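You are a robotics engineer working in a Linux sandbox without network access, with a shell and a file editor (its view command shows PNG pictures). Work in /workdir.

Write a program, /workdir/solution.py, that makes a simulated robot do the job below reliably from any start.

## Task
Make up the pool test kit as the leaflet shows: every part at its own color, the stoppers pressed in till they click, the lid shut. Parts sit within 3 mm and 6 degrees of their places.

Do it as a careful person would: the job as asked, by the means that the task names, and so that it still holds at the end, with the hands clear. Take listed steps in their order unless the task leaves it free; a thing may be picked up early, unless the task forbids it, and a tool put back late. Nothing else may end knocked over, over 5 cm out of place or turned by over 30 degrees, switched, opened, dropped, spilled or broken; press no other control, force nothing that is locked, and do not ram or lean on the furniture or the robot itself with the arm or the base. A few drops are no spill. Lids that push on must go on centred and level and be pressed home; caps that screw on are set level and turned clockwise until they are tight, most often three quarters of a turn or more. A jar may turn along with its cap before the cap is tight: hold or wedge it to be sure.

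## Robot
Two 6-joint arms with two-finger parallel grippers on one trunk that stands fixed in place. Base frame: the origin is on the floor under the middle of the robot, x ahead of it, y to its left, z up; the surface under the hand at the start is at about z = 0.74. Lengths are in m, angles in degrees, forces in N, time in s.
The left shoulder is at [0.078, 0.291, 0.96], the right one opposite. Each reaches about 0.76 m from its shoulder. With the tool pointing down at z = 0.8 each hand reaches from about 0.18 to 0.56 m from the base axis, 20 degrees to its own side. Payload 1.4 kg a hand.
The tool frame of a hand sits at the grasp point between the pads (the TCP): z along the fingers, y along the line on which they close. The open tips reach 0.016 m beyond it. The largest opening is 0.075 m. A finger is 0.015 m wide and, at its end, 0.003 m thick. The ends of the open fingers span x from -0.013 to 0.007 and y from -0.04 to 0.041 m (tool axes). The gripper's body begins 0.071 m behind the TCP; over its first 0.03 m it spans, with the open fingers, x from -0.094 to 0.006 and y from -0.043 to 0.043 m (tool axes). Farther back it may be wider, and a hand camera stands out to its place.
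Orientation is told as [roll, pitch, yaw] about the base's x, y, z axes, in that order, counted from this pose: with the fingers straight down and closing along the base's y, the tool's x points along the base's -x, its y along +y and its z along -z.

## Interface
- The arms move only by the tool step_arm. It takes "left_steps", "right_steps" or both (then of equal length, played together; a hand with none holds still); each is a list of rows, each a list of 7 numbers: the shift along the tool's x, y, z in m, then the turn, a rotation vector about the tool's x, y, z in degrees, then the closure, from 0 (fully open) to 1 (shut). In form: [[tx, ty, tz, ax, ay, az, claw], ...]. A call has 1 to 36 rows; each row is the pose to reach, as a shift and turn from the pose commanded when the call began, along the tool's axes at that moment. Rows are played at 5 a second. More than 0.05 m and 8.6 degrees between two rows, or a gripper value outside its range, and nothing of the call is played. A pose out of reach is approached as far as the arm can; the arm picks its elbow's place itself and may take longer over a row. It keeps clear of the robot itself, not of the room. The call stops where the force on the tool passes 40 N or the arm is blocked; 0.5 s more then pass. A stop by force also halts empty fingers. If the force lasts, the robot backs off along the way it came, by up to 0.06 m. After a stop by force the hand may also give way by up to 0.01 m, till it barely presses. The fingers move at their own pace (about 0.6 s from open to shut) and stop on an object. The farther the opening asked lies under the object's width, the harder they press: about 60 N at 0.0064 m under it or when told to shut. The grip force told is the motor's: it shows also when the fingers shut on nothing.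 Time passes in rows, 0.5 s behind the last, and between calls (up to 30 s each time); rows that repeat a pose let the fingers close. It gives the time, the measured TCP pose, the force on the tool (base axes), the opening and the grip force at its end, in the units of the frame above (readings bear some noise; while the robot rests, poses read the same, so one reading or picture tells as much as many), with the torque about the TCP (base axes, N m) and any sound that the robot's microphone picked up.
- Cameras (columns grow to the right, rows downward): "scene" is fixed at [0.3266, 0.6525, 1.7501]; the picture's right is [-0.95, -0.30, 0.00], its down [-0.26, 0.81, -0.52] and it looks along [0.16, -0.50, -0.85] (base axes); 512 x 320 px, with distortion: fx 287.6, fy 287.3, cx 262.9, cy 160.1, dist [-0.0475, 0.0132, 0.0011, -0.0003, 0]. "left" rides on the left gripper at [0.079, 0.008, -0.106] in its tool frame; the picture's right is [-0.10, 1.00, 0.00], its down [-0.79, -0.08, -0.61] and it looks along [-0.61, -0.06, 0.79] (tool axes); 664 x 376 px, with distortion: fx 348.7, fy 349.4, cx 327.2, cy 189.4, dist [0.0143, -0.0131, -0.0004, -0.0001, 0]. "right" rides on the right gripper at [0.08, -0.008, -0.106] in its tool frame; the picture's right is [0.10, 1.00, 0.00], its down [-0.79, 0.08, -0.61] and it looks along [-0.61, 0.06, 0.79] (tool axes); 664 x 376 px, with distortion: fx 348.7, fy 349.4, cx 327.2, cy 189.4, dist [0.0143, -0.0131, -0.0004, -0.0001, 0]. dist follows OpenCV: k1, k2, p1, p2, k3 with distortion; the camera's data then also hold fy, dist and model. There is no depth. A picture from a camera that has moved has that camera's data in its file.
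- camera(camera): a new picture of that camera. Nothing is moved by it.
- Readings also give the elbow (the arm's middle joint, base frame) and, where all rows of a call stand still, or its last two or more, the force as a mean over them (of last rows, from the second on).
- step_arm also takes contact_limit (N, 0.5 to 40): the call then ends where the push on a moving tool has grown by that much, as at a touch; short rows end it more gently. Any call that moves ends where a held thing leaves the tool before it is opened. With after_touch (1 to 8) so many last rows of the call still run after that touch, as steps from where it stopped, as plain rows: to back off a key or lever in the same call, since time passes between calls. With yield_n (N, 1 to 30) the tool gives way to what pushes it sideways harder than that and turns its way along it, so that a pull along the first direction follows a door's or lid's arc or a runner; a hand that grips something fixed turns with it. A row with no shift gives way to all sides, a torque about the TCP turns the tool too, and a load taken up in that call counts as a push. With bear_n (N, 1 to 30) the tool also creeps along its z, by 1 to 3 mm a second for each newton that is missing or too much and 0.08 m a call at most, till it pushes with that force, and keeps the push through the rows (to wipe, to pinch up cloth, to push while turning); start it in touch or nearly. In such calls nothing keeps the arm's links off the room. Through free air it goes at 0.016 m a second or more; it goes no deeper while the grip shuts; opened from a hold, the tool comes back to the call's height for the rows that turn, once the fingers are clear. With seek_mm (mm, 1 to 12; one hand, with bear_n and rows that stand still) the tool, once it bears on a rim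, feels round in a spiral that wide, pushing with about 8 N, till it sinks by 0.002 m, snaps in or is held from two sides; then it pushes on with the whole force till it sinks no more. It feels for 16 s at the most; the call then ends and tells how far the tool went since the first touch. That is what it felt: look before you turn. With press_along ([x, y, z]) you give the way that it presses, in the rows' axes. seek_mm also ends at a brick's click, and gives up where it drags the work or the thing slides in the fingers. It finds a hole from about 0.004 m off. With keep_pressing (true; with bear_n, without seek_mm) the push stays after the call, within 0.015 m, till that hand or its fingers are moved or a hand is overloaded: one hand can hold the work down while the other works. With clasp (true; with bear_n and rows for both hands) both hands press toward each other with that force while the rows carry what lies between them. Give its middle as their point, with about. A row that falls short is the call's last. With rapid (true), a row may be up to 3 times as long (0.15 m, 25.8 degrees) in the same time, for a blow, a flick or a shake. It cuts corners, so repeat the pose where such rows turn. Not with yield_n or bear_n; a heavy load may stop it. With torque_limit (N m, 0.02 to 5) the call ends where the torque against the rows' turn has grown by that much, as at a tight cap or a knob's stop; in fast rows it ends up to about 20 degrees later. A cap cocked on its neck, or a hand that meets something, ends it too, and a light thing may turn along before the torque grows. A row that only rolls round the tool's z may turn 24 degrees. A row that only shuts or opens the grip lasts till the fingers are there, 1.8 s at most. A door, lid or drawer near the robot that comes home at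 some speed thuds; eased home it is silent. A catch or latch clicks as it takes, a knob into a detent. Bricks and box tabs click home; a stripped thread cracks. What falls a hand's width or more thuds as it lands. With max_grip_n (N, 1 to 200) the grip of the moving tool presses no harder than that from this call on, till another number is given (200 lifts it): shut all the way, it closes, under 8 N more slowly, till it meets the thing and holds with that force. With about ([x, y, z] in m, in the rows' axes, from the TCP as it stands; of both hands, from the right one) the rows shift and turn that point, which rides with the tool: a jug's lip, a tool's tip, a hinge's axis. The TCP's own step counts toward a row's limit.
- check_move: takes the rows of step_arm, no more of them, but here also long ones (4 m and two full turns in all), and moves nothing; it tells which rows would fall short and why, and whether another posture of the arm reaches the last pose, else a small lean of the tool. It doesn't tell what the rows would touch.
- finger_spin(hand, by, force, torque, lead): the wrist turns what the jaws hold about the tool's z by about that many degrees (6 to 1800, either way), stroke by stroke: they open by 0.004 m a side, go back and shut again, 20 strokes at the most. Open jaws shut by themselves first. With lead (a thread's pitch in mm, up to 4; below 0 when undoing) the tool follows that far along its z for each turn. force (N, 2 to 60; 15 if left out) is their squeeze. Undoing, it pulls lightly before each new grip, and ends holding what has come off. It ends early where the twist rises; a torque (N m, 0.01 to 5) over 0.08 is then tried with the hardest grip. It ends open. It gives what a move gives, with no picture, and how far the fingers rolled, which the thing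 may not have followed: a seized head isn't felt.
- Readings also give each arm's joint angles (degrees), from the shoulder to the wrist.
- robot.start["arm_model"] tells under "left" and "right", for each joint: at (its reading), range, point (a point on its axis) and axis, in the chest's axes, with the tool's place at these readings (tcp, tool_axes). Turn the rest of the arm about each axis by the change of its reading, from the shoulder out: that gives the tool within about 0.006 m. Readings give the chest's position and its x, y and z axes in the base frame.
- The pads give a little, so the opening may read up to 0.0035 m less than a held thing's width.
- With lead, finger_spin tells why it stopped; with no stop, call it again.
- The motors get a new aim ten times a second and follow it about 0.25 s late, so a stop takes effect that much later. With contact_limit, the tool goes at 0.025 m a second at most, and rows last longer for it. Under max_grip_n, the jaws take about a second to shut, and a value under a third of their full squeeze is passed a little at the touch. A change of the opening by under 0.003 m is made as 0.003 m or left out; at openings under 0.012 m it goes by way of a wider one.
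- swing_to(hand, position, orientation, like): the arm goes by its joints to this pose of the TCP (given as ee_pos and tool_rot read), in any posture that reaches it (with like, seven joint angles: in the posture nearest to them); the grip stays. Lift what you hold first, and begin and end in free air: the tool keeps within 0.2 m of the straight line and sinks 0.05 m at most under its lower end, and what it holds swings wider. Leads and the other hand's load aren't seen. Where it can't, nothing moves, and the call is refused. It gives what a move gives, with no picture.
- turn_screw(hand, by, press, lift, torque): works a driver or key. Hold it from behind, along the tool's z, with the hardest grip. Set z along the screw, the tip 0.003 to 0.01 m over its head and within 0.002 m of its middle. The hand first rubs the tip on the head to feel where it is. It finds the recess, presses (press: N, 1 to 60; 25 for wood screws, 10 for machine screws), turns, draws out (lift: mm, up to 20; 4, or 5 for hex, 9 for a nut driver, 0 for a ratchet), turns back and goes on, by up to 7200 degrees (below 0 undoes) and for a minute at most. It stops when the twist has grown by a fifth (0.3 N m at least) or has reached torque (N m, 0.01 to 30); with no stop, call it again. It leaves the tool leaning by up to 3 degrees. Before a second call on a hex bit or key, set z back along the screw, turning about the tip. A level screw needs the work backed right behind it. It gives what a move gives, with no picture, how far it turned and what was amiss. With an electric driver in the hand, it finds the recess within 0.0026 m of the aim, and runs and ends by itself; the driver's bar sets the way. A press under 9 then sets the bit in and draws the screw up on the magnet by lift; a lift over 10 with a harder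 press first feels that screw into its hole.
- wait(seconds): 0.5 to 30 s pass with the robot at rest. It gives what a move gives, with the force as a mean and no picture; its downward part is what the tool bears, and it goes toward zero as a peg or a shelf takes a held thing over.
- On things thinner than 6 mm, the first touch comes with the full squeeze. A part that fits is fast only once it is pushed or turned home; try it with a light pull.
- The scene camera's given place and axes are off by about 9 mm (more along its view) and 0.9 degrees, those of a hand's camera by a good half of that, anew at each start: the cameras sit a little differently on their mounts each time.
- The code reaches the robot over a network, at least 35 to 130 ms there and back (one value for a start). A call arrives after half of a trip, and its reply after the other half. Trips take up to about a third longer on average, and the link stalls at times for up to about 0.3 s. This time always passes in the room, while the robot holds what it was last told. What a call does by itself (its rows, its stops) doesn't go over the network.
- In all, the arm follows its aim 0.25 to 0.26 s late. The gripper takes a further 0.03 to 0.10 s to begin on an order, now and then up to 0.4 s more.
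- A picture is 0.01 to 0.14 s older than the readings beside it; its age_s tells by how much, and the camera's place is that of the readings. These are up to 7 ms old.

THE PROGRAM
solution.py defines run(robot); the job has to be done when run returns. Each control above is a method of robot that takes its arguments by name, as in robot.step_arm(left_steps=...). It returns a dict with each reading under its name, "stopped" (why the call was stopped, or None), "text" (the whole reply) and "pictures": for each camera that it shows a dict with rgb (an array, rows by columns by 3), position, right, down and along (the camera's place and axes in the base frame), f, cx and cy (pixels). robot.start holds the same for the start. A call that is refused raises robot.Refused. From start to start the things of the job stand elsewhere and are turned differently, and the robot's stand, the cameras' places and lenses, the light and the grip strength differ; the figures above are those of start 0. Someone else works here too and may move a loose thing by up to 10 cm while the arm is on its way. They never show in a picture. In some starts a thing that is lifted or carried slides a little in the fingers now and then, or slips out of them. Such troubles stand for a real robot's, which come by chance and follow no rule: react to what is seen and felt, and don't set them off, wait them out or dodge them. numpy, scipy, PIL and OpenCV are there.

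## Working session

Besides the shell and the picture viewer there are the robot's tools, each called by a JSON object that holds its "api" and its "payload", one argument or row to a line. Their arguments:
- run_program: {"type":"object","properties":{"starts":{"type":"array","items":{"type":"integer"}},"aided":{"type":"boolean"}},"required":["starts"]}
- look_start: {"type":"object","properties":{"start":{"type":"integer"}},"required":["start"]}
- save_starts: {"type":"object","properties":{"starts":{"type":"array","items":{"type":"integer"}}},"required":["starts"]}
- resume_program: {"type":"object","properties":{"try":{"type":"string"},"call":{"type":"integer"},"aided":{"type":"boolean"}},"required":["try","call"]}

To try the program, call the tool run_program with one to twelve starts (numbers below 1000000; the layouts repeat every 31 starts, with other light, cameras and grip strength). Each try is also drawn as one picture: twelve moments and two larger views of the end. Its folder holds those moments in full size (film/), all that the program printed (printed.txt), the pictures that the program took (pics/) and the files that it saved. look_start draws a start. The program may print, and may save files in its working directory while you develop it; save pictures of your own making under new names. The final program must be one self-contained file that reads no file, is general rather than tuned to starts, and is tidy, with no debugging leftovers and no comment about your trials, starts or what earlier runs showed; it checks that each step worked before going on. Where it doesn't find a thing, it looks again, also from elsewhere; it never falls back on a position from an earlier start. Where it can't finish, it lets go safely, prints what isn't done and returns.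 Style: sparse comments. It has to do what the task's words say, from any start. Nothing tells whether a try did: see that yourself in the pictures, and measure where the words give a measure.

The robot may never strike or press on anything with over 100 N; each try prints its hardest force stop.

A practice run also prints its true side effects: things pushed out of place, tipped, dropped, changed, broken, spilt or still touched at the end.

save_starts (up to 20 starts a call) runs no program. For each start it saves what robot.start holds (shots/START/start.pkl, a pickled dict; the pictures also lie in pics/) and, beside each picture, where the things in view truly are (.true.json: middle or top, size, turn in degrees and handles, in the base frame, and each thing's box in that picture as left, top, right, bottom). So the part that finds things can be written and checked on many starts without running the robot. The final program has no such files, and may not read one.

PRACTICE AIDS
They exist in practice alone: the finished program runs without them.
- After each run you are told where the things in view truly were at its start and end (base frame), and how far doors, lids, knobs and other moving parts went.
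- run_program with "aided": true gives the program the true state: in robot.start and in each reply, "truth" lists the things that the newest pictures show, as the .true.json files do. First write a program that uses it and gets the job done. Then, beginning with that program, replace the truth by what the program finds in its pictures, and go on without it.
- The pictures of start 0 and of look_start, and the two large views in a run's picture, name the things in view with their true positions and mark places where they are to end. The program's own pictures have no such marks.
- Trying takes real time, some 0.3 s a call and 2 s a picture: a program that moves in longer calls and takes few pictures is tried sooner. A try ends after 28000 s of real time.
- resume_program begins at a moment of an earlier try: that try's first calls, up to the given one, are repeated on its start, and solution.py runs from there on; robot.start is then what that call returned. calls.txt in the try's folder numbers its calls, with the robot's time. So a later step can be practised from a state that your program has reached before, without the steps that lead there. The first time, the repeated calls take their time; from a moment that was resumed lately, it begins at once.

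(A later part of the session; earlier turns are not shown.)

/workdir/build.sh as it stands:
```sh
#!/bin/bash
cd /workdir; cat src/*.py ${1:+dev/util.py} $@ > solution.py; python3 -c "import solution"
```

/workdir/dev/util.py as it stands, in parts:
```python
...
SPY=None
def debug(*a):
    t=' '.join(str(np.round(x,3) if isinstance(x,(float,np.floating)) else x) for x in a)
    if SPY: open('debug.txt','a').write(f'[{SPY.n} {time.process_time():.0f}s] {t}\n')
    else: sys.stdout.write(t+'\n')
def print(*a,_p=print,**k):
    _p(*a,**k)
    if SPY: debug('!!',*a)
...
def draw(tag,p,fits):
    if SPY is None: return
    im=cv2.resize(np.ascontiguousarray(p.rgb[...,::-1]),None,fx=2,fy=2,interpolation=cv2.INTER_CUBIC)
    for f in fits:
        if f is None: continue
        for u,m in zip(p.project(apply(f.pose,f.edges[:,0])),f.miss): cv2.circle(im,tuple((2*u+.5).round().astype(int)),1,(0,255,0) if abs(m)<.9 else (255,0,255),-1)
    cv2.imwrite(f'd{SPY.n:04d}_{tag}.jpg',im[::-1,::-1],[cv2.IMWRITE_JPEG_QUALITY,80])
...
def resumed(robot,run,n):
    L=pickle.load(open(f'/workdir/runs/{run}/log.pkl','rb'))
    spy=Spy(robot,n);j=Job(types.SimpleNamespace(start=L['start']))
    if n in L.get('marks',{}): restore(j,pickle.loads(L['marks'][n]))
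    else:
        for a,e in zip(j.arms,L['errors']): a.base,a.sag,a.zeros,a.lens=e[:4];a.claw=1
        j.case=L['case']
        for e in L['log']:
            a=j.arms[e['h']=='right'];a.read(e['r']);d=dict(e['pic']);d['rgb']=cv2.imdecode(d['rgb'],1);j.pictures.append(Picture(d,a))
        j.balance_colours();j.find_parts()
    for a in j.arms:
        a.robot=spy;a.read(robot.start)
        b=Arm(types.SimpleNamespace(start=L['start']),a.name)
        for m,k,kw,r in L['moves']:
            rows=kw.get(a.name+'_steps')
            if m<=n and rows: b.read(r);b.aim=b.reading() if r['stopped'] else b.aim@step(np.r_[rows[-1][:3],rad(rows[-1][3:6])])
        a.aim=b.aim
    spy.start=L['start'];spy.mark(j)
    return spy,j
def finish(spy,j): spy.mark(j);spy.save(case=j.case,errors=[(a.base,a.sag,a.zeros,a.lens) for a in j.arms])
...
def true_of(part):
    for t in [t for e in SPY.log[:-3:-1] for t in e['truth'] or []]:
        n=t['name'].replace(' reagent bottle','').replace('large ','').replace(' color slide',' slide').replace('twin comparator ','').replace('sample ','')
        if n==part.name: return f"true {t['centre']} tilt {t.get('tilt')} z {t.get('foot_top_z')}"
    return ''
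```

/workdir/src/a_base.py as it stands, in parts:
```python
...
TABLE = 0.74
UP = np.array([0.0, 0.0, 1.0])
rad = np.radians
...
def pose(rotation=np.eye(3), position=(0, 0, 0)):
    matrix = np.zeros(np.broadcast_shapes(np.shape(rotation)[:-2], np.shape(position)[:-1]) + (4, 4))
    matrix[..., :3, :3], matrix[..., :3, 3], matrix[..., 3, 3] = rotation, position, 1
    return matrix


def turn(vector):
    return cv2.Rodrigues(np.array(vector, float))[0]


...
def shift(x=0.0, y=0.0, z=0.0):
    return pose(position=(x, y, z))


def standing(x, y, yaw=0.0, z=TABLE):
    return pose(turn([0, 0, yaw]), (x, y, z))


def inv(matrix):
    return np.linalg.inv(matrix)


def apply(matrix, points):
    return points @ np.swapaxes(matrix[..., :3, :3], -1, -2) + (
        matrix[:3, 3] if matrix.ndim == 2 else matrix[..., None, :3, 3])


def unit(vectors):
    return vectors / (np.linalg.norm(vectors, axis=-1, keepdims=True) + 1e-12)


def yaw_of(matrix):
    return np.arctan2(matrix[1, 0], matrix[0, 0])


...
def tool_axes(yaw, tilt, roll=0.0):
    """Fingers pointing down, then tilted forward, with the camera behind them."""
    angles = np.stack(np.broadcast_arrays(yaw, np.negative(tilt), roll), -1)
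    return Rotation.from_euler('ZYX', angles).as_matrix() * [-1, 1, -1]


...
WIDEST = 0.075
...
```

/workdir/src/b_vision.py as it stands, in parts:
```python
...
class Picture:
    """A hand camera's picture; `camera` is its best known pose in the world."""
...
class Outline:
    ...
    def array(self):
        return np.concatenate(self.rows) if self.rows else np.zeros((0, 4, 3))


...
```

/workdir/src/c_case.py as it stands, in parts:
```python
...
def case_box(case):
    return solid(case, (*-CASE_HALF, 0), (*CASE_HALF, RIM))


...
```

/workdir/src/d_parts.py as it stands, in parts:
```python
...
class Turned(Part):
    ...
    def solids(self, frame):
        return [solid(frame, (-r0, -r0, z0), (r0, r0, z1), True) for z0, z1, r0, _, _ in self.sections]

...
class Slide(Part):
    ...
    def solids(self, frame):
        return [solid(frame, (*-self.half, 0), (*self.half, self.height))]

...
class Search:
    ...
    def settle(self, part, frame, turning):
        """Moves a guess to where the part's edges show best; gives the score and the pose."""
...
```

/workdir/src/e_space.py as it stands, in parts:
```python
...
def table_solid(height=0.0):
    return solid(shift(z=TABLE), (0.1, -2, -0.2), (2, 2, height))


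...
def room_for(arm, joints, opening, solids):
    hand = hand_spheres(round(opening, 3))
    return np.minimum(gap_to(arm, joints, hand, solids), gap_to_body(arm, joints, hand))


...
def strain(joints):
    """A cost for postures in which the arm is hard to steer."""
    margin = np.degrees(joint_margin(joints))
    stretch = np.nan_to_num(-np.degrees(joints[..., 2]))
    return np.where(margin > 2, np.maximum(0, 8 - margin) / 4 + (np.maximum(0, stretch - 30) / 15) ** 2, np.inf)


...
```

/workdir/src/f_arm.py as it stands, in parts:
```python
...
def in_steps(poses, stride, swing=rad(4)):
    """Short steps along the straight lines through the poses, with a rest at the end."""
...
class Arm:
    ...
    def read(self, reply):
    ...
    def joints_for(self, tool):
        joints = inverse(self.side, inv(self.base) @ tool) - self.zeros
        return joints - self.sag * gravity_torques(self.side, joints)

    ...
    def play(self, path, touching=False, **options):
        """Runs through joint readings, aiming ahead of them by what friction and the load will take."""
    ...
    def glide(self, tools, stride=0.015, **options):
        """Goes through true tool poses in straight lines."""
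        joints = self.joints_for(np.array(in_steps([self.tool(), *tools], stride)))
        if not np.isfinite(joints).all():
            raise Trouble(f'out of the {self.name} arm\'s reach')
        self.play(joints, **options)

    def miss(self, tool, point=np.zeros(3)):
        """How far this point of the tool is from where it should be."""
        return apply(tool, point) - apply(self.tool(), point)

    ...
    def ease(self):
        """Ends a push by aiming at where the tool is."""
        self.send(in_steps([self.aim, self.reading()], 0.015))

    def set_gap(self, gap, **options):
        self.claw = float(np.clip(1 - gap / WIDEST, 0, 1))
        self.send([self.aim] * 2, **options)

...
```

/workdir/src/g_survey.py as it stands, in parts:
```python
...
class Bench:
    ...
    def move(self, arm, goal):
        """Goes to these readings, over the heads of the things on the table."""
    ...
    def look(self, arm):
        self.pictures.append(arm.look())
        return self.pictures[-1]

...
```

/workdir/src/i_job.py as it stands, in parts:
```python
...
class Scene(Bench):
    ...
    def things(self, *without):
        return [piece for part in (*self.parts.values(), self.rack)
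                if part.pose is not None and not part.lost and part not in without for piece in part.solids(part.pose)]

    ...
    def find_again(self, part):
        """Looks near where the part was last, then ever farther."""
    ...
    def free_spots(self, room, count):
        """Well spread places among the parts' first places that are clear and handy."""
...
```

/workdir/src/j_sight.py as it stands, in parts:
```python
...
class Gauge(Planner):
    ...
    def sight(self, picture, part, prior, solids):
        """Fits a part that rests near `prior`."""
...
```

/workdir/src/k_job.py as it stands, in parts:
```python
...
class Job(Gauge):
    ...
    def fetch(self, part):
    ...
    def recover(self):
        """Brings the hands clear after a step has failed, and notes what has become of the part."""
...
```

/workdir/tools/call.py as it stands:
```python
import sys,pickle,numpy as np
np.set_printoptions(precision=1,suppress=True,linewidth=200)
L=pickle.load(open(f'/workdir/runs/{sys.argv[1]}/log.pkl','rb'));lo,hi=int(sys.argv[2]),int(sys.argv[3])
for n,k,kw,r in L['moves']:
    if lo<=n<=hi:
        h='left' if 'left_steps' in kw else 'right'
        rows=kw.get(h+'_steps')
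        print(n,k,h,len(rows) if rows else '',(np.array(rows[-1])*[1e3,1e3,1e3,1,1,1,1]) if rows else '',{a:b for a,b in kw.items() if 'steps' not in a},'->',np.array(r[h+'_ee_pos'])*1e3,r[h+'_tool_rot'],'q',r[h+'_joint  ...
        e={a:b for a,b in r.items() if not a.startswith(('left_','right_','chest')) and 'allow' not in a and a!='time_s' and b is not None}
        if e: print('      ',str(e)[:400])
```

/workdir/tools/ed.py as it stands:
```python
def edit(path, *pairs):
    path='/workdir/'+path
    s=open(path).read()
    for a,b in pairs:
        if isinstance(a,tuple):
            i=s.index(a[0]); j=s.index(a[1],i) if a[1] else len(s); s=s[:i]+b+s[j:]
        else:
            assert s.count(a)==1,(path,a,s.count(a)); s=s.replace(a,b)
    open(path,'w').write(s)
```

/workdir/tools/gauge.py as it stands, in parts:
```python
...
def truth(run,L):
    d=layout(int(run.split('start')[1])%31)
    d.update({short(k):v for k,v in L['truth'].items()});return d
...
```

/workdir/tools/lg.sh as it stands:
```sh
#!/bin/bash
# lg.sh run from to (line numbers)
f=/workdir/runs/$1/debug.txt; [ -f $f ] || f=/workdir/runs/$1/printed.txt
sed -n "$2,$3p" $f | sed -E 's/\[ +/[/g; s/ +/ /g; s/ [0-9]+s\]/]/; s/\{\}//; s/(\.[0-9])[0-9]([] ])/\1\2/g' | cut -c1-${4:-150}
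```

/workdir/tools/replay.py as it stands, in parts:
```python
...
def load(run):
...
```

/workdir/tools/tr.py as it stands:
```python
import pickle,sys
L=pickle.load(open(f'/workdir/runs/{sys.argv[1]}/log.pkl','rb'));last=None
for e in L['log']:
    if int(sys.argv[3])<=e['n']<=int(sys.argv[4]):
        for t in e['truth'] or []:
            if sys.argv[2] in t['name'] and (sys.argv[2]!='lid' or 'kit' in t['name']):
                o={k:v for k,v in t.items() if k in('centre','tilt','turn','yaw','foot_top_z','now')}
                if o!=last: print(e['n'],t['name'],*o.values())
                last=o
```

```bash
cd /workdir/tools && cat > st.py <<'EOF'
import sys,pickle,re,numpy as np,glob
from scipy.spatial.transform import Rotation as R
np.set_printoptions(precision=1,suppress=True,linewidth=200)
for run in sys.argv[1:]:
  for d in sorted(glob.glob(f'/workdir/runs/{run}*')):
    L=pickle.load(open(d+'/log.pkl','rb'));M={m[0]:m for m in L['moves']};on=False
    for line in open(d+'/debug.txt'):
        n=int(line[1:].split()[0])
        if ' tilt ' in line and ' lid ' in line: on='stirrer' in line;head=line.split('] ')[1][8:24]
        if on and ' rel ' in line: nrel=n
        if on and ' down ' in line: nd=n
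        if on and ' done ' in line:
            on=False;h='left' if 'left_steps' in M[nd][2] else 'right'
            ref=M[max(k for k in M if k<=nrel)][3]
            def rot(r): a=r[h+'_tool_rot'];return R.from_euler('ZYX',a[::-1],degrees=True)
            yaw=np.radians(ref[h+'_tool_rot'][2]);B=np.array([[np.cos(yaw),np.sin(yaw),0],[-np.sin(yaw),np.cos(yaw),0],[0,0,1]])
            o=''
            for k in(nd-1,nd,nd+1,nd+2):
                r=M[k][3];o+=f" {B@(np.array(r[h+'_ee_pos'])-M[nd-1][3][h+'_ee_pos'])*1e3}{np.degrees(B@(rot(r)*rot(ref).inv()).as_rotvec())[:2]}"
            v=[float(x) for x in re.findall(r'\] \[([^\]]*)\] true',line)[0].split()];lean=B[:2,:2]@[v[4],-v[3]]
            print(d[-11:],head,re.sub(' +',' ',o),'lean',np.degrees(lean/1e3),re.findall(r'tilt (\d+)',line),M[nd+2][3][h+'_finger_gap'])
EOF
python st.py 035 034 031 027 2>&1 | cut -c1-230
```

```text
/035_start1 right tilt 30.0   [0. 0. 0.][-0.3 -0.3] [ 1.3 -1.4 -17.3][-0.3 -0.6] [ 1.4 -1.1 -16.8][-0.3 -0.6] [ 1.3 -1.4 -16.9][-0.3 -0.6] lean [-1.2 -1.1] ['3'] 0.0235
/035_start1 right tilt 30.0   [0. 0. 0.][-0.3 -0.2] [ 0.4 1. -17.6][-0.3 -0.5] [ 0.4 0.5 -17.2][-0.3 -0.5] [ 0.4 0.2 -17.2][-0.3 -0.5] lean [ 0.4 -0.3] ['0'] 0.0246
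035_start11 right tilt 40.0   [0. 0. 0.][0.2 0.2] [ 1. 1.3 -16.4][ 0.1 -0.1] [ 1. 1.1 -16. ][ 0.2 -0.1] [ 1. 0.9 -16.1][0.2 0. ] lean [0.6 0.5] ['0'] 0.0245
/035_start2 right tilt 35.0   [0. 0. 0.][-0.4 0.4] [ 2. -0.4 -18.1][-0.3 0. ] [ 1.9 -0.5 -17.8][-0.3 0. ] [ 1.7 -0.5 -18. ][-0.3 0. ] lean [-3.1 -1.8] ['4'] 0.0237
/035_start2 right tilt 20.0   [0. 0. 0.][ 0.6 -0.1] [ 1.6 -0.2 -14.4][ 0.7 -0.3] [ 1.7 -0.5 -14. ][ 0.7 -0.4] [ 1.8 -0.7 -13.9][ 0.7 -0.4] lean [-1.2 -0.4] ['0'] 0.0237
/035_start7 right tilt 15.0   [0. 0. 0.][-0.6 -0.8] [ -0.4 -0.7 -16.5][-0.6 -0.9] [ -0.4 -0.9 -16. ][-0.6 -0.9] [ -0.4 -0.9 -16. ][-0.6 -0.9] lean [-5.2  1.1] ['6'] 0.0235
/035_start7 right tilt 15.0   [0. 0. 0.][ 0.1 -0.4] [ 0.2 0.5 -16.8][-0. -0.6] [ 0.2 1.4 -16.2][-0. -0.6] [ 0.2 1.3 -16.2][-0. -0.6] lean [ 0.4 -0.1] ['0'] 0.0245
/034_start0 right tilt 30.0   [0. 0. 0.][0.1 0.2] [ 0.4 -0. -14.3][ 0.1 -0. ] [ 0.1 -0.7 -13.5][ 0.1 -0. ] [ 0.1 -0.6 -13. ][ 0.1 -0. ] lean [ 0.3 -0.1] ['0'] 0.0236
034_start11 right tilt 40.0   [0. 0. 0.][ 0.5 -0.1] [ 1.4 0.2 -14.4][ 0.4 -0.6] [ 1.3 -0.6 -13.8][ 0.4 -0.7] [ 1.3 -0.7 -13.8][ 0.4 -0.7] lean [-5.6  0.1] ['7'] 0.0245
034_start11 right tilt 15.0   [0. 0. 0.][-0.2 0.3] [ -0.2 1.1 -16.4][0.1 0.3] [ -0.1 0.7 -15.9][0.1 0.2] [ -0.2 0.8 -15.9][0. 0.3] lean [0.4 0. ] ['0'] 0.0243
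034_start12 right tilt 15.0   [0. 0. 0.][-0.3 0. ] [ -0.4 -0.4 -16.5][-0.3 -0.3] [ -0.4 0. -15.7][-0.3 -0.3] [ -0.4 0. -15.9][-0.3 -0.3] lean [ 0.1 -0.6] ['0'] 0.0237
034_start14 right tilt 30.0   [0. 0. 0.][0.7 0.3] [ 0.5 -0. -16.6][0.7 0.2] [ 0.6 0.1 -15.9][0.7 0.2] [ 0.6 0.1 -15.9][0.7 0.2] lean [0.2 0.6] ['0'] 0.0234
/034_start9 right tilt 15.0   [0. 0. 0.][ 0. -0.1] [ -0.4 0.2 -16.4][ 0. -0.2] [ -0.1 0.4 -15.2][ 0. -0.2] [ -0.6 0.4 -15.7][ 0. -0.2] lean [0. 0.] ['0'] 0.0237
031_start13 right tilt 15.0   [0. 0. 0.][-0. -0.9] [ 0.4 -0.8 -16.9][-0. -0.9] [ -0.1 -0.8 -16.4][-0. -0.8] [ -0.1 -1.1 -16.5][-0. -0.8] lean [-0.2 -0.1] ['0'] 0.0235
/031_start3 right tilt 15.0   [0. 0. 0.][-0.2 -0.2] [ 0.3 -0.1 -16.4][-0.2 -0.3] [ 0.4 0.3 -15.5][-0.2 -0.4] [ 0.8 -0.8 -15.6][-0.2 -0.4] lean [0.6 0.1] ['0'] 0.0245
/031_start9 right tilt 15.0   [0. 0. 0.][-0.2 -0.4] [ -0.8 0.2 -16.7][-0.1 -0.6] [ -0.8 0.9 -15.9][-0.1 -0.6] [ -0.7 0.4 -16.1][-0.1 -0.6] lean [0.1 0.1] ['0'] 0.0237
/027_start3 right tilt 15.0   [0. 0. 0.][-0.1 0.1] [ -0.5 0.4 -16.3][-0.2 -0. ] [ -0.3 -0.1 -15.9][-0.1 -0.1] [ -0.4 0. -15.9][-0.1 -0.1] lean [ 0.1 -0.1] ['0'] 0.0245
/027_start6 right tilt 30.0   [0. 0. 0.][ 0.4 -0.6] [ -0.6 0.8 -21.4][ 0.4 -0.8] [ -0.5 0.4 -20.9][ 0.3 -0.8] [ -0.5 0.3 -20.9][ 0.3 -0.8] lean [0.3 0.2] ['0'] 0.0236
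/027_start8 right tilt 30.0   [0. 0. 0.][0.4 0.5] [ 1.2 -1.5 -18.5][ 0.5 -0.1] [ 1.2 -1. -18.3][ 0.5 -0.1] [ 1.3 -0.8 -18.3][ 0.5 -0.1] lean [1.5 0.5] ['0'] 0.0244
/027_start9 right tilt 15.0   [0. 0. 0.][-0. -0.1] [ 0.7 -0.7 -15.3][-0. -0.2] [ 0.9 -0.7 -14.8][-0. -0.2] [ 1.1 -0.8 -15. ][-0. -0.2] lean [-0.2 -0.2] ['0'] 0.0237
```

```bash
cd /workdir
cat dev/x7.py dev/short.py; cat v/synth0.txt | tail -20 | grep -v ': lid' | cut -c1-250; cd tools; python - <<'EOF'
import pickle
for r in ('035_start7','035_start1','035_start2','035_start11'):
    L=pickle.load(open(f'/workdir/runs/{r}/log.pkl','rb'));print(r,sorted(L['marks']))
EOF
python call.py 035_start7 476 481 | cut -c1-260; python tr.py 035_start7 block 470 500
```

```text
RUN,MARK=open('/workdir/dev/which.txt').read().split()
def run(robot):
    spy,j=resumed(robot,RUN,int(MARK));part=j.parts['stirrer']
    count=[0]
    def let_go(part,reach):
        arm=j.carrier;kind=['plain','soft','high','slow'][count[0]%4];count[0]+=1
        if kind=='high': arm.glide([shift(z=.002)@arm.tool()],.001)
        else: arm.ease()
        part.pose, part.lost = arm.tool() @ j.held, False
        j.carrier, arm.load, arm.weight = None, np.zeros((0, 4)), 0.0
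        arm.way_out = shifted(arm.tool(), reach.empty)
        if kind=='soft': arm.set_gap(0,max_grip_n=2);debug('soft',arm.gap,arm.grip)
        if kind=='slow': arm.set_gap(.0165);debug('slow',arm.gap,arm.grip)
        arm.set_gap(reach.opening);arm.look();debug('REL',kind,arm.gap,true_of(part))
        j.back_off(arm)
    def check(arm,part):
        arm.look();debug('    AFTER',true_of(part))
        if count[0]>=16: raise Stuck('end')
    j.let_go=let_go;j.check_seated=check;part.snug=False
    try:
        for _ in range(16):
            j.fetch(part);j.deliver(part,False)
    except (Stuck,Trouble) as e: print(e)
    finally: finish(spy,j)
SKIP=('yellow','black','orange','red','blue','green','pink')
26 (from 17, case [ 0.37 -0.08]): block [ 0.65 -0.17] [r 12.6+1.0+0.3 t50 w28 LID SKEW]; lid [10, 10] 38 s
44 (from 2, case [ 0.49 -0.06]): yellow slide [ 0.67 -0.18] [r 9.0+1.8+1.3 t65 w4 LID drop14]; lid [0, 0] 41 s
035_start7 [94, 130, 154, 179, 203, 228, 252, 277, 301, 325, 349, 414, 439, 471, 520, 551, 583, 615, 650, 669]
035_start1 [100, 124, 152, 176, 200, 225, 249, 273, 298, 322, 346, 378, 403, 434, 458, 490, 523, 555, 587, 643]
035_start2 [116, 142, 166, 192, 216, 241, 266, 291, 315, 339, 364, 432, 458, 491, 515, 601, 635, 669, 703, 728]
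035_start11 [92, 116, 140, 165, 189, 214, 238, 263, 287, 311, 335, 367, 392, 424, 454, 525, 558, 590, 622, 646]
476 wait right   {'seconds': 0.7} -> [ 421.6 -496.2  815.8] [-3.0, -17.7, 14.8] q [-28.4, 32.2, 0.0, 101.3, 31.5, 80.2, -41.5] gap 0.0519 F [-0.4, -0.5, 1.0]
478 step_arm right 2 [0. 0. 0. 0. 0. 0. 1.] {'max_grip_n': 60} -> [ 421.3 -496.3  815.7] [-3.1, -17.6, 14.9] q [-28.3, 32.2, 0.0, 101.3, 31.5, 80.4, -41.5] gap 0.0279 F [-1.5, -0.5, 0.6]
479 step_arm right 9 [ -42.8   -8.1 -116.2    1.4   -1.7   -0.5    1. ] {} -> [ 425.8 -494.7  879.2] [-4.1, -18.4, 15.2] q [-27.8, 26.3, 0.0, 94.8, 42.5, 80.6, -41.0] gap 0.0 F [0.6, 0.3, 0.1]
       {'stopped': 'stopped in row 5 (right hand): the held thing left the tool; the commanded pose is now the measured one', 'stopped in row 5 (right hand)': 'the held thing left the tool; the commanded pose is now the measured one'}
480 wait right   {'seconds': 1} -> [ 425.8 -494.7  879.3] [-4.1, -18.4, 15.2] q [-27.8, 26.3, 0.0, 94.8, 42.5, 80.7, -41.0] gap 0.0 F [0.4, 0.6, -0.2]
481 step_arm right 5 [ 49.4 -10.9 -38.7  12.8  10.4   8.5   1. ] {} -> [ 371.7 -516.5  900. ] [-14.1, -9.6, 5.3] q [-28.3, 19.1, 0.0, 101.2, 43.9, 96.5, -33.3] gap 0.0 F [0.2, 0.0, -0.8]
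474 twin comparator block [0.423, -0.488, 0.78] -167.0 0 [0.74, 0.82]
483 twin comparator block [0.422, -0.486, 0.78] -168.0 0 [0.74, 0.82]
```

```bash
cd /workdir && cat > dev/x10.py <<'EOF'
RUN,MARK=open('/workdir/dev/which.txt').read().split()
def lay(j,part,roll=35,yaw=0):
    for _ in range(4):
        try:
            if part.lost: j.find_again(part)
            j.part=part;j.fetch(part);break
        except Trouble as t: print(t);j.recover()
    arm=j.carrier
    spot=[s for s in j.free_spots(0.1,7) if s[1,3]*arm.side>0][0]
    tool=spot@standing(0,0,yaw_of(arm.tool()@j.held)+rad(yaw),.012)@pose(turn([rad(roll),0,0]))@inv(j.held)
    j.move(arm,arm.joints_for(shift(z=.11)@tool));arm.glide([tool]);arm.set_gap(.075)
    j.carrier,arm.load,arm.weight=None,np.zeros((0,4)),0.
    arm.glide([shift(z=.1)@tool]);part.pose=spot;j.find_again(part)
    debug('lying',part.pose[:3,3],part.pose[:3,2],true_of(part))
    return arm
def run(robot):
    spy,j=resumed(robot,RUN,int(MARK));part=j.parts['block']
    try:
        arm=lay(j,part)
        for squeeze,tilt,flip in((15,0,0),(60,0,0),(60,0,1),(60,15,1)):
            best=None
            for x,z in itertools.product((1,-1),(1,-1)):
                corner=apply(part.pose,np.array([.056*x,0,.04+.04*z]));out=unit(part.pose[:3,:3]@[x,0,z]*[1,1,0])
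                heading=np.arctan2(out[1],out[0])+np.pi*flip
                tool=pose(tool_axes(heading,rad(tilt)),[*(corner-out*(.0045 if not flip else -.002))[:2],TABLE+.021])
                q=arm.joints_for(np.array([tool,shift(z=.1)@tool]))
                c=strain(q).max()+abs(q[0,5])+100*(room_for(arm,np.nan_to_num(q),.05,j.things(part)+j.rack.solids(j.rack.pose)+[case_box(j.case)]).min()<.003)
                if np.isfinite(c) and(best is None or c<best[0]): best=c,tool
            if best is None: continue
            tool=best[1];arm.claw=1-.055/WIDEST
            j.move(arm,arm.joints_for(shift(z=.1)@tool))
            seen,fit=j.sight(arm.look(),part,part.pose,[]);tool=seen@inv(part.pose)@tool;part.pose=seen
            arm.glide([tool]);arm.settle(tool,.0015);arm.look();debug('before',best[0],true_of(part))
            arm.set_gap(0,max_grip_n=squeeze);arm.look();debug('PINCH',squeeze,tilt,flip,arm.gap*1e3,arm.grip,true_of(part))
            with contextlib.suppress(Trouble):
                arm.glide([shift(z=.025)@tool],.005);arm.look();debug('  lifted',arm.gap*1e3,true_of(part))
                arm.glide([tool],.005)
            arm.set_gap(.055);arm.glide([shift(z=.1)@tool])
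            seen,fit=j.sight(arm.look(),part,part.pose,[])
            if fit.share>.6: part.pose=seen
            else: j.find_again(part)
    except (Stuck,Trouble) as e: print(e)
    finally: finish(spy,j)
EOF
echo "035_start11 92" > dev/which.txt; ./build.sh dev/x10.py
```

```text
(no output)
```

{"api": "resume_program", "payload": {
  "try": "035_start11",
  "call": 92,
  "aided": true
}}

```text
start 11: the program crashed; ended at 195 s after 10 calls; force stops 0; side effects: tk block is still touched; picture: runs/036_start11/film.png
truly, at the start (base frame, m): green reagent bottle middle [0.35, 0.159, 0.782], turned 76.0 degrees; red reagent bottle middle [0.541, 0.34, 0.782], turned 119.0 degrees; purple reagent bottle middle [0.335, 0.305, 0.782], turned 144.0 degrees; yellow reagent bottle middle [0.572, 0.168, 0.782], turned -25.0 degrees; black reagent bottle middle [0.469, 0.216, 0.782], turned -177.0 degrees; blue reagent bottle middle [0.627, 0.12, 0.782], turned -160.0 degrees; pink reagent bottle middle [0.429, 0.149, 0.782], turned 139.0 degrees; orange reagent bottle middle [0.566, 0.234, 0.782], turned 29.0 degrees; large brown reagent bottle middle [0.502, -0.453, 0.788], turned -92.0 degrees; large white reagent bottle middle [0.647, -0.396, 0.788], turned 88.0 degrees; twin comparator block middle [0.334, -0.297, 0.78], turned 86.0 degrees; red color slide middle [0.674, -0.271, 0.79], turned -106.0 degrees; yellow color slide middle [0.688, -0.223, 0.79], turned -106.0 degrees; sample tube middle [0.341, -0.099, 0.778], turned -46.0 degrees; stirrer middle [0.662, -0.32, 0.792], turned -106.0 degrees; red stopper middle [0.411, -0.257, 0.751], turned -30.0 degrees
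truly, at the end (base frame, m): green reagent bottle middle [0.35, 0.159, 0.782], turned 76.0 degrees; red reagent bottle middle [0.541, 0.34, 0.782], turned 119.0 degrees; purple reagent bottle middle [0.335, 0.305, 0.782], turned 144.0 degrees; yellow reagent bottle middle [0.572, 0.168, 0.782], turned -25.0 degrees; black reagent bottle middle [0.469, 0.216, 0.782], turned -177.0 degrees; blue reagent bottle middle [0.627, 0.12, 0.782], turned -160.0 degrees; pink reagent bottle middle [0.429, 0.149, 0.782], turned 139.0 degrees; orange reagent bottle middle [0.566, 0.234, 0.782], turned 29.0 degrees; large brown reagent bottle middle [0.502, -0.453, 0.788], turned -92.0 degrees; large white reagent bottle middle [0.647, -0.396, 0.788], turned 88.0 degrees; twin comparator block middle [0.335, -0.297, 0.889], turned 85.0 degrees; red color slide middle [0.674, -0.271, 0.79], turned -106.0 degrees; yellow color slide middle [0.688, -0.223, 0.79], turned -106.0 degrees; sample tube middle [0.341, -0.099, 0.778], turned -46.0 degrees; stirrer middle [0.662, -0.32, 0.792], turned -106.0 degrees; red stopper middle [0.411, -0.257, 0.751], turned -30.0 degrees
Traceback (most recent call last):
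  File "solution.py", line 2592, in run
    arm=lay(j,part)
  File "solution.py", line 2582, in lay
    spot=[s for s in j.free_spots(0.1,7) if s[1,3]*arm.side>0][0]
         ~~~~~~~~~~~~~~~~~~~~~~~~~~~~~~~~~~~~~~~~~~~~~~~~~~~~~^^^
IndexError: list index out of range
```

```bash
cd /workdir && sed -i 's/spot=\[s for s in j.free_spots.*/spot=shift(.36,-.39,TABLE)/' dev/x10.py && ./build.sh dev/x10.py
```

```text
(no output)
```

{"api": "resume_program", "payload": {
  "try": "035_start11",
  "call": 92,
  "aided": true
}}

```text
start 11: the program ran to its end; ended at 196 s after 11 calls; force stops 0; side effects: tk block is still touched; picture: runs/037_start11/film.png
truly, at the start (base frame, m): green reagent bottle middle [0.35, 0.159, 0.782], turned 76.0 degrees; red reagent bottle middle [0.541, 0.34, 0.782], turned 119.0 degrees; purple reagent bottle middle [0.335, 0.305, 0.782], turned 144.0 degrees; yellow reagent bottle middle [0.572, 0.168, 0.782], turned -25.0 degrees; black reagent bottle middle [0.469, 0.216, 0.782], turned -177.0 degrees; blue reagent bottle middle [0.627, 0.12, 0.782], turned -160.0 degrees; pink reagent bottle middle [0.429, 0.149, 0.782], turned 139.0 degrees; orange reagent bottle middle [0.566, 0.234, 0.782], turned 29.0 degrees; large brown reagent bottle middle [0.502, -0.453, 0.788], turned -92.0 degrees; large white reagent bottle middle [0.647, -0.396, 0.788], turned 88.0 degrees; twin comparator block middle [0.334, -0.297, 0.78], turned 86.0 degrees; red color slide middle [0.674, -0.271, 0.79], turned -106.0 degrees; yellow color slide middle [0.688, -0.223, 0.79], turned -106.0 degrees; sample tube middle [0.341, -0.099, 0.778], turned -46.0 degrees; stirrer middle [0.662, -0.32, 0.792], turned -106.0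 degrees; red stopper middle [0.411, -0.257, 0.751], turned -30.0 degrees
truly, at the end (base frame, m): green reagent bottle middle [0.35, 0.159, 0.782], turned 76.0 degrees; red reagent bottle middle [0.541, 0.34, 0.782], turned 119.0 degrees; purple reagent bottle middle [0.335, 0.305, 0.782], turned 144.0 degrees; yellow reagent bottle middle [0.572, 0.168, 0.782], turned -25.0 degrees; black reagent bottle middle [0.469, 0.216, 0.782], turned -177.0 degrees; blue reagent bottle middle [0.627, 0.12, 0.782], turned -160.0 degrees; pink reagent bottle middle [0.429, 0.149, 0.782], turned 139.0 degrees; orange reagent bottle middle [0.566, 0.234, 0.782], turned 29.0 degrees; large brown reagent bottle middle [0.502, -0.453, 0.788], turned -92.0 degrees; large white reagent bottle middle [0.647, -0.396, 0.788], turned 88.0 degrees; twin comparator block middle [0.374, -0.336, 0.903], turned 86.0 degrees; red color slide middle [0.674, -0.271, 0.79], turned -106.0 degrees; yellow color slide middle [0.688, -0.223, 0.79], turned -106.0 degrees; sample tube middle [0.341, -0.099, 0.778], turned -46.0 degrees; stirrer middle [0.662, -0.32, 0.792], turned -106.0 degrees; red stopper middle [0.411, -0.257, 0.751], turned -30.0 degrees
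the right arm was stopped: out of reach
```

```bash
cd /workdir && tools/lg.sh 037_start11 1 60 170
```

```text
[92] plan 0.807 entry 0.511 own 0.0 station 0 1
[92] block right tilt 15.0 0.028 lid False open 0.052
[96] seen 0.964 214 [1.3 -2.6 -2.5 0.4 -0.8 1.8]
[99] seen 0.651 151 [-1.7 -1.2 0.1 0.5 1.6 -3.1]
[101] gap 27.7 55.8 [-2. -0.2 -0.7]
[103] !! the right arm was stopped: out of reach
```

```bash
cd /workdir && sed -i 's/spot=shift(.36,-.39,TABLE)/spot=shift(.40,-.37,TABLE)/; s/def lay(j,part,roll=35,yaw=0)/def lay(j,part,roll=-28,yaw=0)/' dev/x10.py && ./build.sh dev/x10.py; cd tools; python call.py 037_start11 101 104 | cut -c1-420
```

```text
101 step_arm right 2 [-0. -0. -0. -0.  0. -0.  1.] {'max_grip_n': 60} -> [ 336.2 -298.2  812.7] [-0.6, -14.1, -97.3] q [-0.1, 14.0, 0.0, 128.4, 40.0, 103.9, 97.5] gap 0.0277 F [-2.0, -0.2, -0.7]
102 step_arm right 9 [ -25.     3.1 -112.7   -1.2    0.6    0.4    1. ] {} -> [ 339.5 -297.8  923.2] [-0.1, -14.0, -97.7] q [-0.1, 3.4, 0.0, 112.8, 65.8, 103.9, 97.9] gap 0.0277 F [5.7, 1.3, -0.3]
103 step_arm right 8 [-87.2  68.2  21.2  35.6  -1.5  -8.8   1. ] {} -> [ 383.7 -337.6  935.5] [-15.8, -16.0, -93.8] q [-6.0, 27.0, 0.0, 81.9, 86.9, 106.0, 92.2] gap 0.0277 F [-3.4, 1.3, -3.0]
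       {'right hand out of reach, approached as far as the arm can': 'row 4 (row 4: joint 4 at its end (1 is at the shoulder); short by 0.016 m and 5.0 degrees)'}
```

```bash
cd /workdir && cat > tools/e.py <<'EOF'
from ed import edit
edit('dev/x10.py',
("    tool=spot@standing(0,0,yaw_of(arm.tool()@j.held)+rad(yaw),.012)@pose(turn([rad(roll),0,0]))@inv(j.held)\n",
"""    opts=[spot@standing(0,0,rad(yaw+y),.012)@pose(turn([rad(r),0,0]))@inv(j.held) for y in(0,180) for r in(roll,-roll)]
    tool=min(opts,key=lambda t:strain(arm.joints_for(np.array([t,shift(z=.11)@t]))).max())
"""))
EOF
cd tools; python e.py; cd ..; ./build.sh dev/x10.py
```

```text
(no output)
```

{"api": "resume_program", "payload": {
  "try": "035_start11",
  "call": 92,
  "aided": true
}}

```text
start 11: the program crashed; ended at 206 s after 14 calls; force stops 0; side effects: none; picture: runs/038_start11/film.png
truly, at the start (base frame, m): green reagent bottle middle [0.35, 0.159, 0.782], turned 76.0 degrees; red reagent bottle middle [0.541, 0.34, 0.782], turned 119.0 degrees; purple reagent bottle middle [0.335, 0.305, 0.782], turned 144.0 degrees; yellow reagent bottle middle [0.572, 0.168, 0.782], turned -25.0 degrees; black reagent bottle middle [0.469, 0.216, 0.782], turned -177.0 degrees; blue reagent bottle middle [0.627, 0.12, 0.782], turned -160.0 degrees; pink reagent bottle middle [0.429, 0.149, 0.782], turned 139.0 degrees; orange reagent bottle middle [0.566, 0.234, 0.782], turned 29.0 degrees; large brown reagent bottle middle [0.502, -0.453, 0.788], turned -92.0 degrees; large white reagent bottle middle [0.647, -0.396, 0.788], turned 88.0 degrees; twin comparator block middle [0.334, -0.297, 0.78], turned 86.0 degrees; red color slide middle [0.674, -0.271, 0.79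], turned -106.0 degrees; yellow color slide middle [0.688, -0.223, 0.79], turned -106.0 degrees; sample tube middle [0.341, -0.099, 0.778], turned -46.0 degrees; stirrer middle [0.662, -0.32, 0.792], turned -106.0 degrees; red stopper middle [0.411, -0.257, 0.751], turned -30.0 degrees
truly, at the end (base frame, m): green reagent bottle middle [0.35, 0.159, 0.782], turned 76.0 degrees; red reagent bottle middle [0.541, 0.34, 0.782], turned 119.0 degrees; purple reagent bottle middle [0.335, 0.305, 0.782], turned 144.0 degrees; yellow reagent bottle middle [0.572, 0.168, 0.782], turned -25.0 degrees; black reagent bottle middle [0.469, 0.216, 0.782], turned -177.0 degrees; blue reagent bottle middle [0.627, 0.12, 0.782], turned -160.0 degrees; pink reagent bottle middle [0.429, 0.149, 0.782], turned 139.0 degrees; orange reagent bottle middle [0.566, 0.234, 0.782], turned 29.0 degrees; large brown reagent bottle middle [0.502, -0.453, 0.788], turned -92.0 degrees; large white reagent bottle middle [0.647, -0.396, 0.788], turned 88.0 degrees; twin comparator block middle [0.398, -0.413, 0.754], turned 180.0 degrees; red color slide middle [0.674, -0.271, 0.79], turned -106.0 degrees; yellow color slide middle [0.688, -0.223, 0.79], turned -106.0 degrees; sample tube middle [0.341, -0.099, 0.778], turned -46.0 degrees; stirrer middle [0.662, -0.32, 0.792], turned -106.0 degrees; red stopper middle [0.411, -0.257, 0.751], turned -30.0 degrees
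Traceback (most recent call last):
  File "solution.py", line 2593, in run
    arm=lay(j,part)
  File "solution.py", line 2587, in lay
    arm.glide([shift(z=.1)@tool]);part.pose=spot;j.find_again(part)
                                                 ~~~~~~~~~~~~^^^^^^
  File "solution.py", line 1771, in find_again
    pictures += self.look_around(middle, radius, 6)
                ~~~~~~~~~~~~~~~~^^^^^^^^^^^^^^^^^^^
  File "solution.py", line 1732, in look_around
    return self.survey(points[clearance(points[:, None], 0.0, [case_box(self.case)]) > 0], sharp=0.28, most=most)
           ~~~~~~~~~~~^^^^^^^^^^^^^^^^^^^^^^^^^^^^^^^^^^^^^^^^^^^^^^^^^^^^^^^^^^^^^^^^^^^^^^^^^^^^^^^^^^^^^^^^^^^
  File "solution.py", line 1453, in survey
    options.append([arm, joints, self.coverage(arm, cameras, points, sharp, screens), directions(cameras)])
                                 ~~~~~~~~~~~~~^^^^^^^^^^^^^^^^^^^^^^^^^^^^^^^^^^^^^^
  File "solution.py", line 1436, in coverage
    sample_picture = next(p for p in self.pictures if p.arm is arm)
StopIteration
```

```bash
cd /workdir && tools/lg.sh 038_start11 1 60 170
```

```text
[92] plan 0.807 entry 0.511 own 0.0 station 0 1
[92] block right tilt 15.0 0.028 lid False open 0.052
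[96] seen 0.968 214 [1.5 -2.6 -2.4 0.2 -0.8 1.9]
[99] seen 0.651 151 [-1.8 -1.1 0.2 0.6 1.5 -2.2]
[101] gap 27.7 55.5 [-1.8 0.2 0.5]
```

```bash
cd /workdir && cat > tools/e.py <<'EOF'
from ed import edit
edit('dev/util.py',
("    for a in j.arms:\n        a.robot=spy;","""    if not j.pictures:
        for a in j.arms:
            e=[e for e in L['log'] if e['h']==a.name][1];a.read(e['r']);d=dict(e['pic']);d['rgb']=cv2.imdecode(d['rgb'],1);j.pictures.append(Picture(d,a))
    for a in j.arms:
        a.robot=spy;"""))
EOF
cd tools; python e.py; cd ..; ./build.sh dev/x10.py
```

```text
(no output)
```

{"api": "resume_program", "payload": {
  "try": "035_start11",
  "call": 92,
  "aided": true
}}

```text
start 11: the program ran to its end; ended at 361 s after 115 calls; force stops 0; side effects: none; picture: runs/039_start11/film.png
truly, at the start (base frame, m): green reagent bottle middle [0.35, 0.159, 0.782], turned 76.0 degrees; red reagent bottle middle [0.541, 0.34, 0.782], turned 119.0 degrees; purple reagent bottle middle [0.335, 0.305, 0.782], turned 144.0 degrees; yellow reagent bottle middle [0.572, 0.168, 0.782], turned -25.0 degrees; black reagent bottle middle [0.469, 0.216, 0.782], turned -177.0 degrees; blue reagent bottle middle [0.627, 0.12, 0.782], turned -160.0 degrees; pink reagent bottle middle [0.429, 0.149, 0.782], turned 139.0 degrees; orange reagent bottle middle [0.566, 0.234, 0.782], turned 29.0 degrees; large brown reagent bottle middle [0.502, -0.453, 0.788], turned -92.0 degrees; large white reagent bottle middle [0.647, -0.396, 0.788], turned 88.0 degrees; twin comparator block middle [0.334, -0.297, 0.78], turned 86.0 degrees; red color slide middle [0.674, -0.271, 0.79], turned -106.0 degrees; yellow color slide middle [0.688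, -0.223, 0.79], turned -106.0 degrees; sample tube middle [0.341, -0.099, 0.778], turned -46.0 degrees; stirrer middle [0.662, -0.32, 0.792], turned -106.0 degrees; red stopper middle [0.411, -0.257, 0.751], turned -30.0 degrees
truly, at the end (base frame, m): green reagent bottle middle [0.35, 0.159, 0.782], turned 76.0 degrees; red reagent bottle middle [0.541, 0.34, 0.782], turned 119.0 degrees; yellow reagent bottle middle [0.572, 0.168, 0.782], turned -25.0 degrees; black reagent bottle middle [0.469, 0.216, 0.782], turned -177.0 degrees; blue reagent bottle middle [0.627, 0.12, 0.782], turned -160.0 degrees; pink reagent bottle middle [0.429, 0.149, 0.782], turned 139.0 degrees; orange reagent bottle middle [0.566, 0.234, 0.782], turned 29.0 degrees; large brown reagent bottle middle [0.502, -0.453, 0.788], turned -92.0 degrees; large white reagent bottle middle [0.647, -0.396, 0.788], turned 88.0 degrees; twin comparator block middle [0.412, -0.436, 0.754], turned 177.0 degrees; red color slide middle [0.674, -0.271, 0.79], turned -106.0 degrees; yellow color slide middle [0.688, -0.223, 0.79], turned -106.0 degrees; sample tube middle [0.341, -0.099, 0.778], turned -46.0 degrees; stirrer middle [0.662, -0.32, 0.792], turned -106.0 degrees; red stopper middle [0.411, -0.257, 0.751], turned -30.0 degrees; yellow stopper middle [0.366, -0.155, 0.751], turned -120.0 degrees
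truly, parts that move: test kit lid turns from 0 (shut) to 110 (open) degrees: 110 at the start, 110 to 110 on the way, 110 at the end
```

```bash
cd /workdir && tools/lg.sh 039_start11 6 60 170
```

```text
[106] survey 5 0.0 0.0
[123] candidates block ['0.8 0.395,-0.380 2', '0.6 0.382,-0.526 2', '0.5 0.374,-0.527 2']
[123] lying [0.3 -0.3 0.7] [-0.0 -1. 0. ] true [0.388, -0.422, 0.754] tilt 90 z [0.74, 0.768]
[126] seen 0.929 78 [-1.1 0.4 0.8 -0.1 0.4 0.2]
[129] before 1.839 true [0.388, -0.422, 0.754] tilt 90 z [0.74, 0.768]
[132] PINCH 15 0 0 0.0 22.9 true [0.396, -0.415, 0.754] tilt 90 z [0.74, 0.768]
[135] lifted 0.0 true [0.396, -0.415, 0.754] tilt 90 z [0.74, 0.768]
[140] seen 0.9 54 [-8.9 0.4 -8.2 -0.0 36.1 0.1]
[143] seen 0.0 0 [0. 0. 0. -0. -0. -0.]
[147] before 0.753 true [0.396, -0.415, 0.754] tilt 90 z [0.74, 0.768]
[150] PINCH 60 0 0 0.0 43.3 true [0.389, -0.42, 0.754] tilt 90 z [0.74, 0.768]
[153] lifted 0.0 true [0.389, -0.42, 0.754] tilt 90 z [0.74, 0.768]
[158] seen 0.0 0 [0. 0. 0. -0. -0. -0.]
[158] survey 5 0.0 0.0
[173] candidates block ['0.9 0.398,-0.377 2', '0.7 0.376,-0.522 2', '0.6 0.409,-0.380 2']
[176] seen 0.991 107 [0.5 0.7 1.9 -0.4 3.1 -1.8]
[179] before 0.6 true [0.388, -0.42, 0.754] tilt 90 z [0.74, 0.768]
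[182] PINCH 60 0 1 0.0 39.0 true [0.399, -0.427, 0.754] tilt 90 z [0.74, 0.768]
[185] lifted 0.0 true [0.399, -0.427, 0.754] tilt 90 z [0.74, 0.768]
[190] seen 0.957 111 [-8.0 0.1 3.5 -0.1 -88.0 -1.7]
[193] seen 0.955 127 [-1.3 0.6 2.1 -0.4 6.3 -0.5]
[196] before 0.614 true [0.399, -0.427, 0.754] tilt 90 z [0.74, 0.768]
[199] PINCH 60 15 1 0.0 43.0 true [0.412, -0.436, 0.754] tilt 90 z [0.74, 0.768]
[202] lifted 0.0 true [0.412, -0.436, 0.754] tilt 90 z [0.74, 0.768]
[207] seen 0.937 118 [-12.8 -0.4 6.7 0.0 -34.2 -0.6]
```

```bash
cd /workdir
cat > dev/x11.py <<'EOF'
exec(open('/workdir/dev/x10.py').read().split('def run')[0])
def wall_tool(frame,u,cam,slope,opening,depth=.006):
    up=np.sign(frame[2,1])
    z=np.array([0,-up*np.sin(slope),-np.cos(slope)]);x=np.array([cam,0,0]);y=np.cross(z,x)
    T=pose(np.c_[x,y,z],(u,0,.08));low=-np.sign(y[1]*up)
    return frame@T@shift(.001,-low*(opening/2+.0017),depth-.0155)
def run(robot):
    spy,j=resumed(robot,RUN,int(MARK));part=j.parts['block']
    def relook(arm):
        seen,fit=j.sight(arm.look(),part,part.pose,[])
        if fit.share>.6: part.pose=seen
        else: j.find_again(part)
    try:
        arm=lay(j,part)
        for press,spin,dx in((.015,40,0),(.025,-40,.03)):
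            mid=apply(part.pose,.04*UP)
            opts=[pose(tool_axes(yaw_of(part.pose)+a,rad(0)),[*mid[:2],TABLE+.028+.016]) for a in(np.pi/2,-np.pi/2)]
            tool=min(opts,key=lambda t:abs(arm.joints_for(t@standing(0,0,-rad(spin),0))[5]));arm.claw=0
            j.move(arm,arm.joints_for(shift(z=.08)@tool));arm.glide([tool]);low=shift(z=-press)@tool
            arm.glide([low],.006,touching=True);arm.look();debug('pressed',arm.force,true_of(part),SPY.truth['twin comparator block'].get('yaw'))
            G=shift(dx)@shift(*mid)@standing(0,0,rad(spin),0)@shift(*-mid)
            arm.play(arm.joints_for(np.array(in_steps([low,G@low],.01))),True)
            arm.look();debug('DRAG',spin,arm.force,true_of(part),SPY.truth['twin comparator block'].get('yaw'))
            arm.ease();arm.glide([shift(z=.08)@G@tool]);part.pose=G@part.pose;relook(arm)
        for slope,squeeze in((25,60),(35,60),(25,20),(45,60)):
            best=None;op=.03
            for u,cam in itertools.product((.04,-.04),(1,-1)):
                tool=wall_tool(part.pose,u,cam,rad(slope),op)
                way=[tool,tool@shift(z=-.02),tool@shift(z=-.05),shift(z=.08)@tool@shift(z=-.06)]
                q=arm.joints_for(np.array(way+[shift(z=.04)@tool]))
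                room=room_for(arm,np.nan_to_num(q),op,j.things(part)+j.rack.solids(j.rack.pose)+[case_box(j.case),table_solid()]).min()
                c=strain(q).max()+.3*abs(q[0,5])+100*(room<.001);debug('  opt',u,cam,c,room,np.degrees(q[0]))
                if c<50 and(best is None or c<best[0]): best=c,tool,way
            if best is None: continue
            _,tool,way=best;arm.claw=1-op/WIDEST
            j.move(arm,arm.joints_for(way[-1]));arm.glide(way[2:0:-1]);arm.settle(way[1],.001)
            seen,fit=j.sight(arm.look(),part,part.pose,[])
            if fit.share>.5: tool=seen@inv(part.pose)@tool;part.pose=seen
            arm.glide([tool@shift(z=-.012)],.005);arm.settle(tool@shift(z=-.012),.001)
            arm.glide([tool@shift(z=.002)],.004);p=arm.look();draw('in',p,[]);debug('before',arm.miss(tool)*1e3,true_of(part))
            arm.set_gap(0,max_grip_n=squeeze);draw('pinch',arm.look(),[]);debug('PINCH',slope,squeeze,arm.gap*1e3,arm.grip,true_of(part))
            with contextlib.suppress(Trouble):
                arm.glide([shift(z=.05)@tool],.006);draw('up',arm.look(),[]);debug('  lifted',arm.gap*1e3,true_of(part))
                arm.glide([shift(z=.004)@tool],.006)
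            arm.set_gap(op);arm.glide([t@inv(way[0])@tool for t in way[1:]]);relook(arm)
    except (Stuck,Trouble) as e: print(e)
    finally: finish(spy,j)
EOF
./build.sh dev/x11.py
```

```text
(no output)
```

{"api": "resume_program", "payload": {
  "try": "035_start11",
  "call": 92,
  "aided": true
}}

```text
start 11: the program crashed; ended at 286 s after 57 calls; force stops 0; side effects: none; picture: runs/040_start11/film.png
truly, at the start (base frame, m): green reagent bottle middle [0.35, 0.159, 0.782], turned 76.0 degrees; red reagent bottle middle [0.541, 0.34, 0.782], turned 119.0 degrees; purple reagent bottle middle [0.335, 0.305, 0.782], turned 144.0 degrees; yellow reagent bottle middle [0.572, 0.168, 0.782], turned -25.0 degrees; black reagent bottle middle [0.469, 0.216, 0.782], turned -177.0 degrees; blue reagent bottle middle [0.627, 0.12, 0.782], turned -160.0 degrees; pink reagent bottle middle [0.429, 0.149, 0.782], turned 139.0 degrees; orange reagent bottle middle [0.566, 0.234, 0.782], turned 29.0 degrees; large brown reagent bottle middle [0.502, -0.453, 0.788], turned -92.0 degrees; large white reagent bottle middle [0.647, -0.396, 0.788], turned 88.0 degrees; twin comparator block middle [0.334, -0.297, 0.78], turned 86.0 degrees; red color slide middle [0.674, -0.271, 0.79], turned -106.0 degrees; yellow color slide middle [0.688, -0.223, 0.79], turned -106.0 degrees; sample tube middle [0.341, -0.099, 0.778], turned -46.0 degrees; stirrer middle [0.662, -0.32, 0.792], turned -106.0 degrees; red stopper middle [0.411, -0.257, 0.751], turned -30.0 degrees
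truly, at the end (base frame, m): green reagent bottle middle [0.35, 0.159, 0.782], turned 76.0 degrees; red reagent bottle middle [0.541, 0.34, 0.782], turned 119.0 degrees; yellow reagent bottle middle [0.572, 0.168, 0.782], turned -25.0 degrees; black reagent bottle middle [0.469, 0.216, 0.782], turned -177.0 degrees; blue reagent bottle middle [0.627, 0.12, 0.782], turned -160.0 degrees; pink reagent bottle middle [0.429, 0.149, 0.782], turned 139.0 degrees; orange reagent bottle middle [0.566, 0.234, 0.782], turned 29.0 degrees; large brown reagent bottle middle [0.502, -0.453, 0.788], turned -92.0 degrees; large white reagent bottle middle [0.647, -0.396, 0.788], turned 88.0 degrees; twin comparator block middle [0.388, -0.291, 0.754], turned 86.0 degrees; red color slide middle [0.674, -0.271, 0.79], turned -106.0 degrees; yellow color slide middle [0.688, -0.223, 0.79], turned -106.0 degrees; sample tube middle [0.341, -0.099, 0.778], turned -46.0 degrees; stirrer middle [0.662, -0.32, 0.792], turned -106.0 degrees; red stopper middle [0.654, -0.206, 0.752], turned 7.0 degrees; yellow stopper middle [0.366, -0.155, 0.751], turned -120.0 degrees
truly, parts that move: test kit lid turns from 0 (shut) to 110 (open) degrees: 110 at the start, 110 to 110 on the way, 110 at the end
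the right arm was stopped: stopped in row 6 (right hand): the held thing left the tool; the commanded pose is now the measured one
no grip brings it to its place
no grip brings it to its place
no grip brings it to its place
Traceback (most recent call last):
  File "solution.py", line 2590, in run
    arm=lay(j,part)
  File "<string>", line 11, in lay
  File "<string>", line 11, in <lambda>
AttributeError: 'NoneType' object has no attribute 'joints_for'
```

```bash
cd /workdir && tools/lg.sh 040_start11 6 70 170
```

```text
[102] !! the right arm was stopped: stopped in row 6 (right hand): the held thing left the tool; the commanded pose is now the measured one
[103] survey 4 0.0 0.0
[117] candidates block ['0.9 0.347,-0.285 2', '0.7 0.347,-0.298 2', '0.7 0.348,-0.230 2']
[117] plan inf entry inf own 4.333 station 0 1
[117] !! no grip brings it to its place
[117] survey 5 0.0 0.0
[134] candidates block ['0.8 0.345,-0.288 2', '0.7 0.492,-0.294 2', '0.6 0.347,-0.232 2']
[134] plan inf entry inf own 4.333 station 0 1
[134] !! no grip brings it to its place
[134] survey 5 0.0 0.0
[149] candidates block ['0.8 0.349,-0.286 2', '0.4 0.345,-0.344 2', '0.2 0.407,-0.248 0']
[149] plan inf entry inf own 4.333 station 0 1
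[149] !! no grip brings it to its place
```

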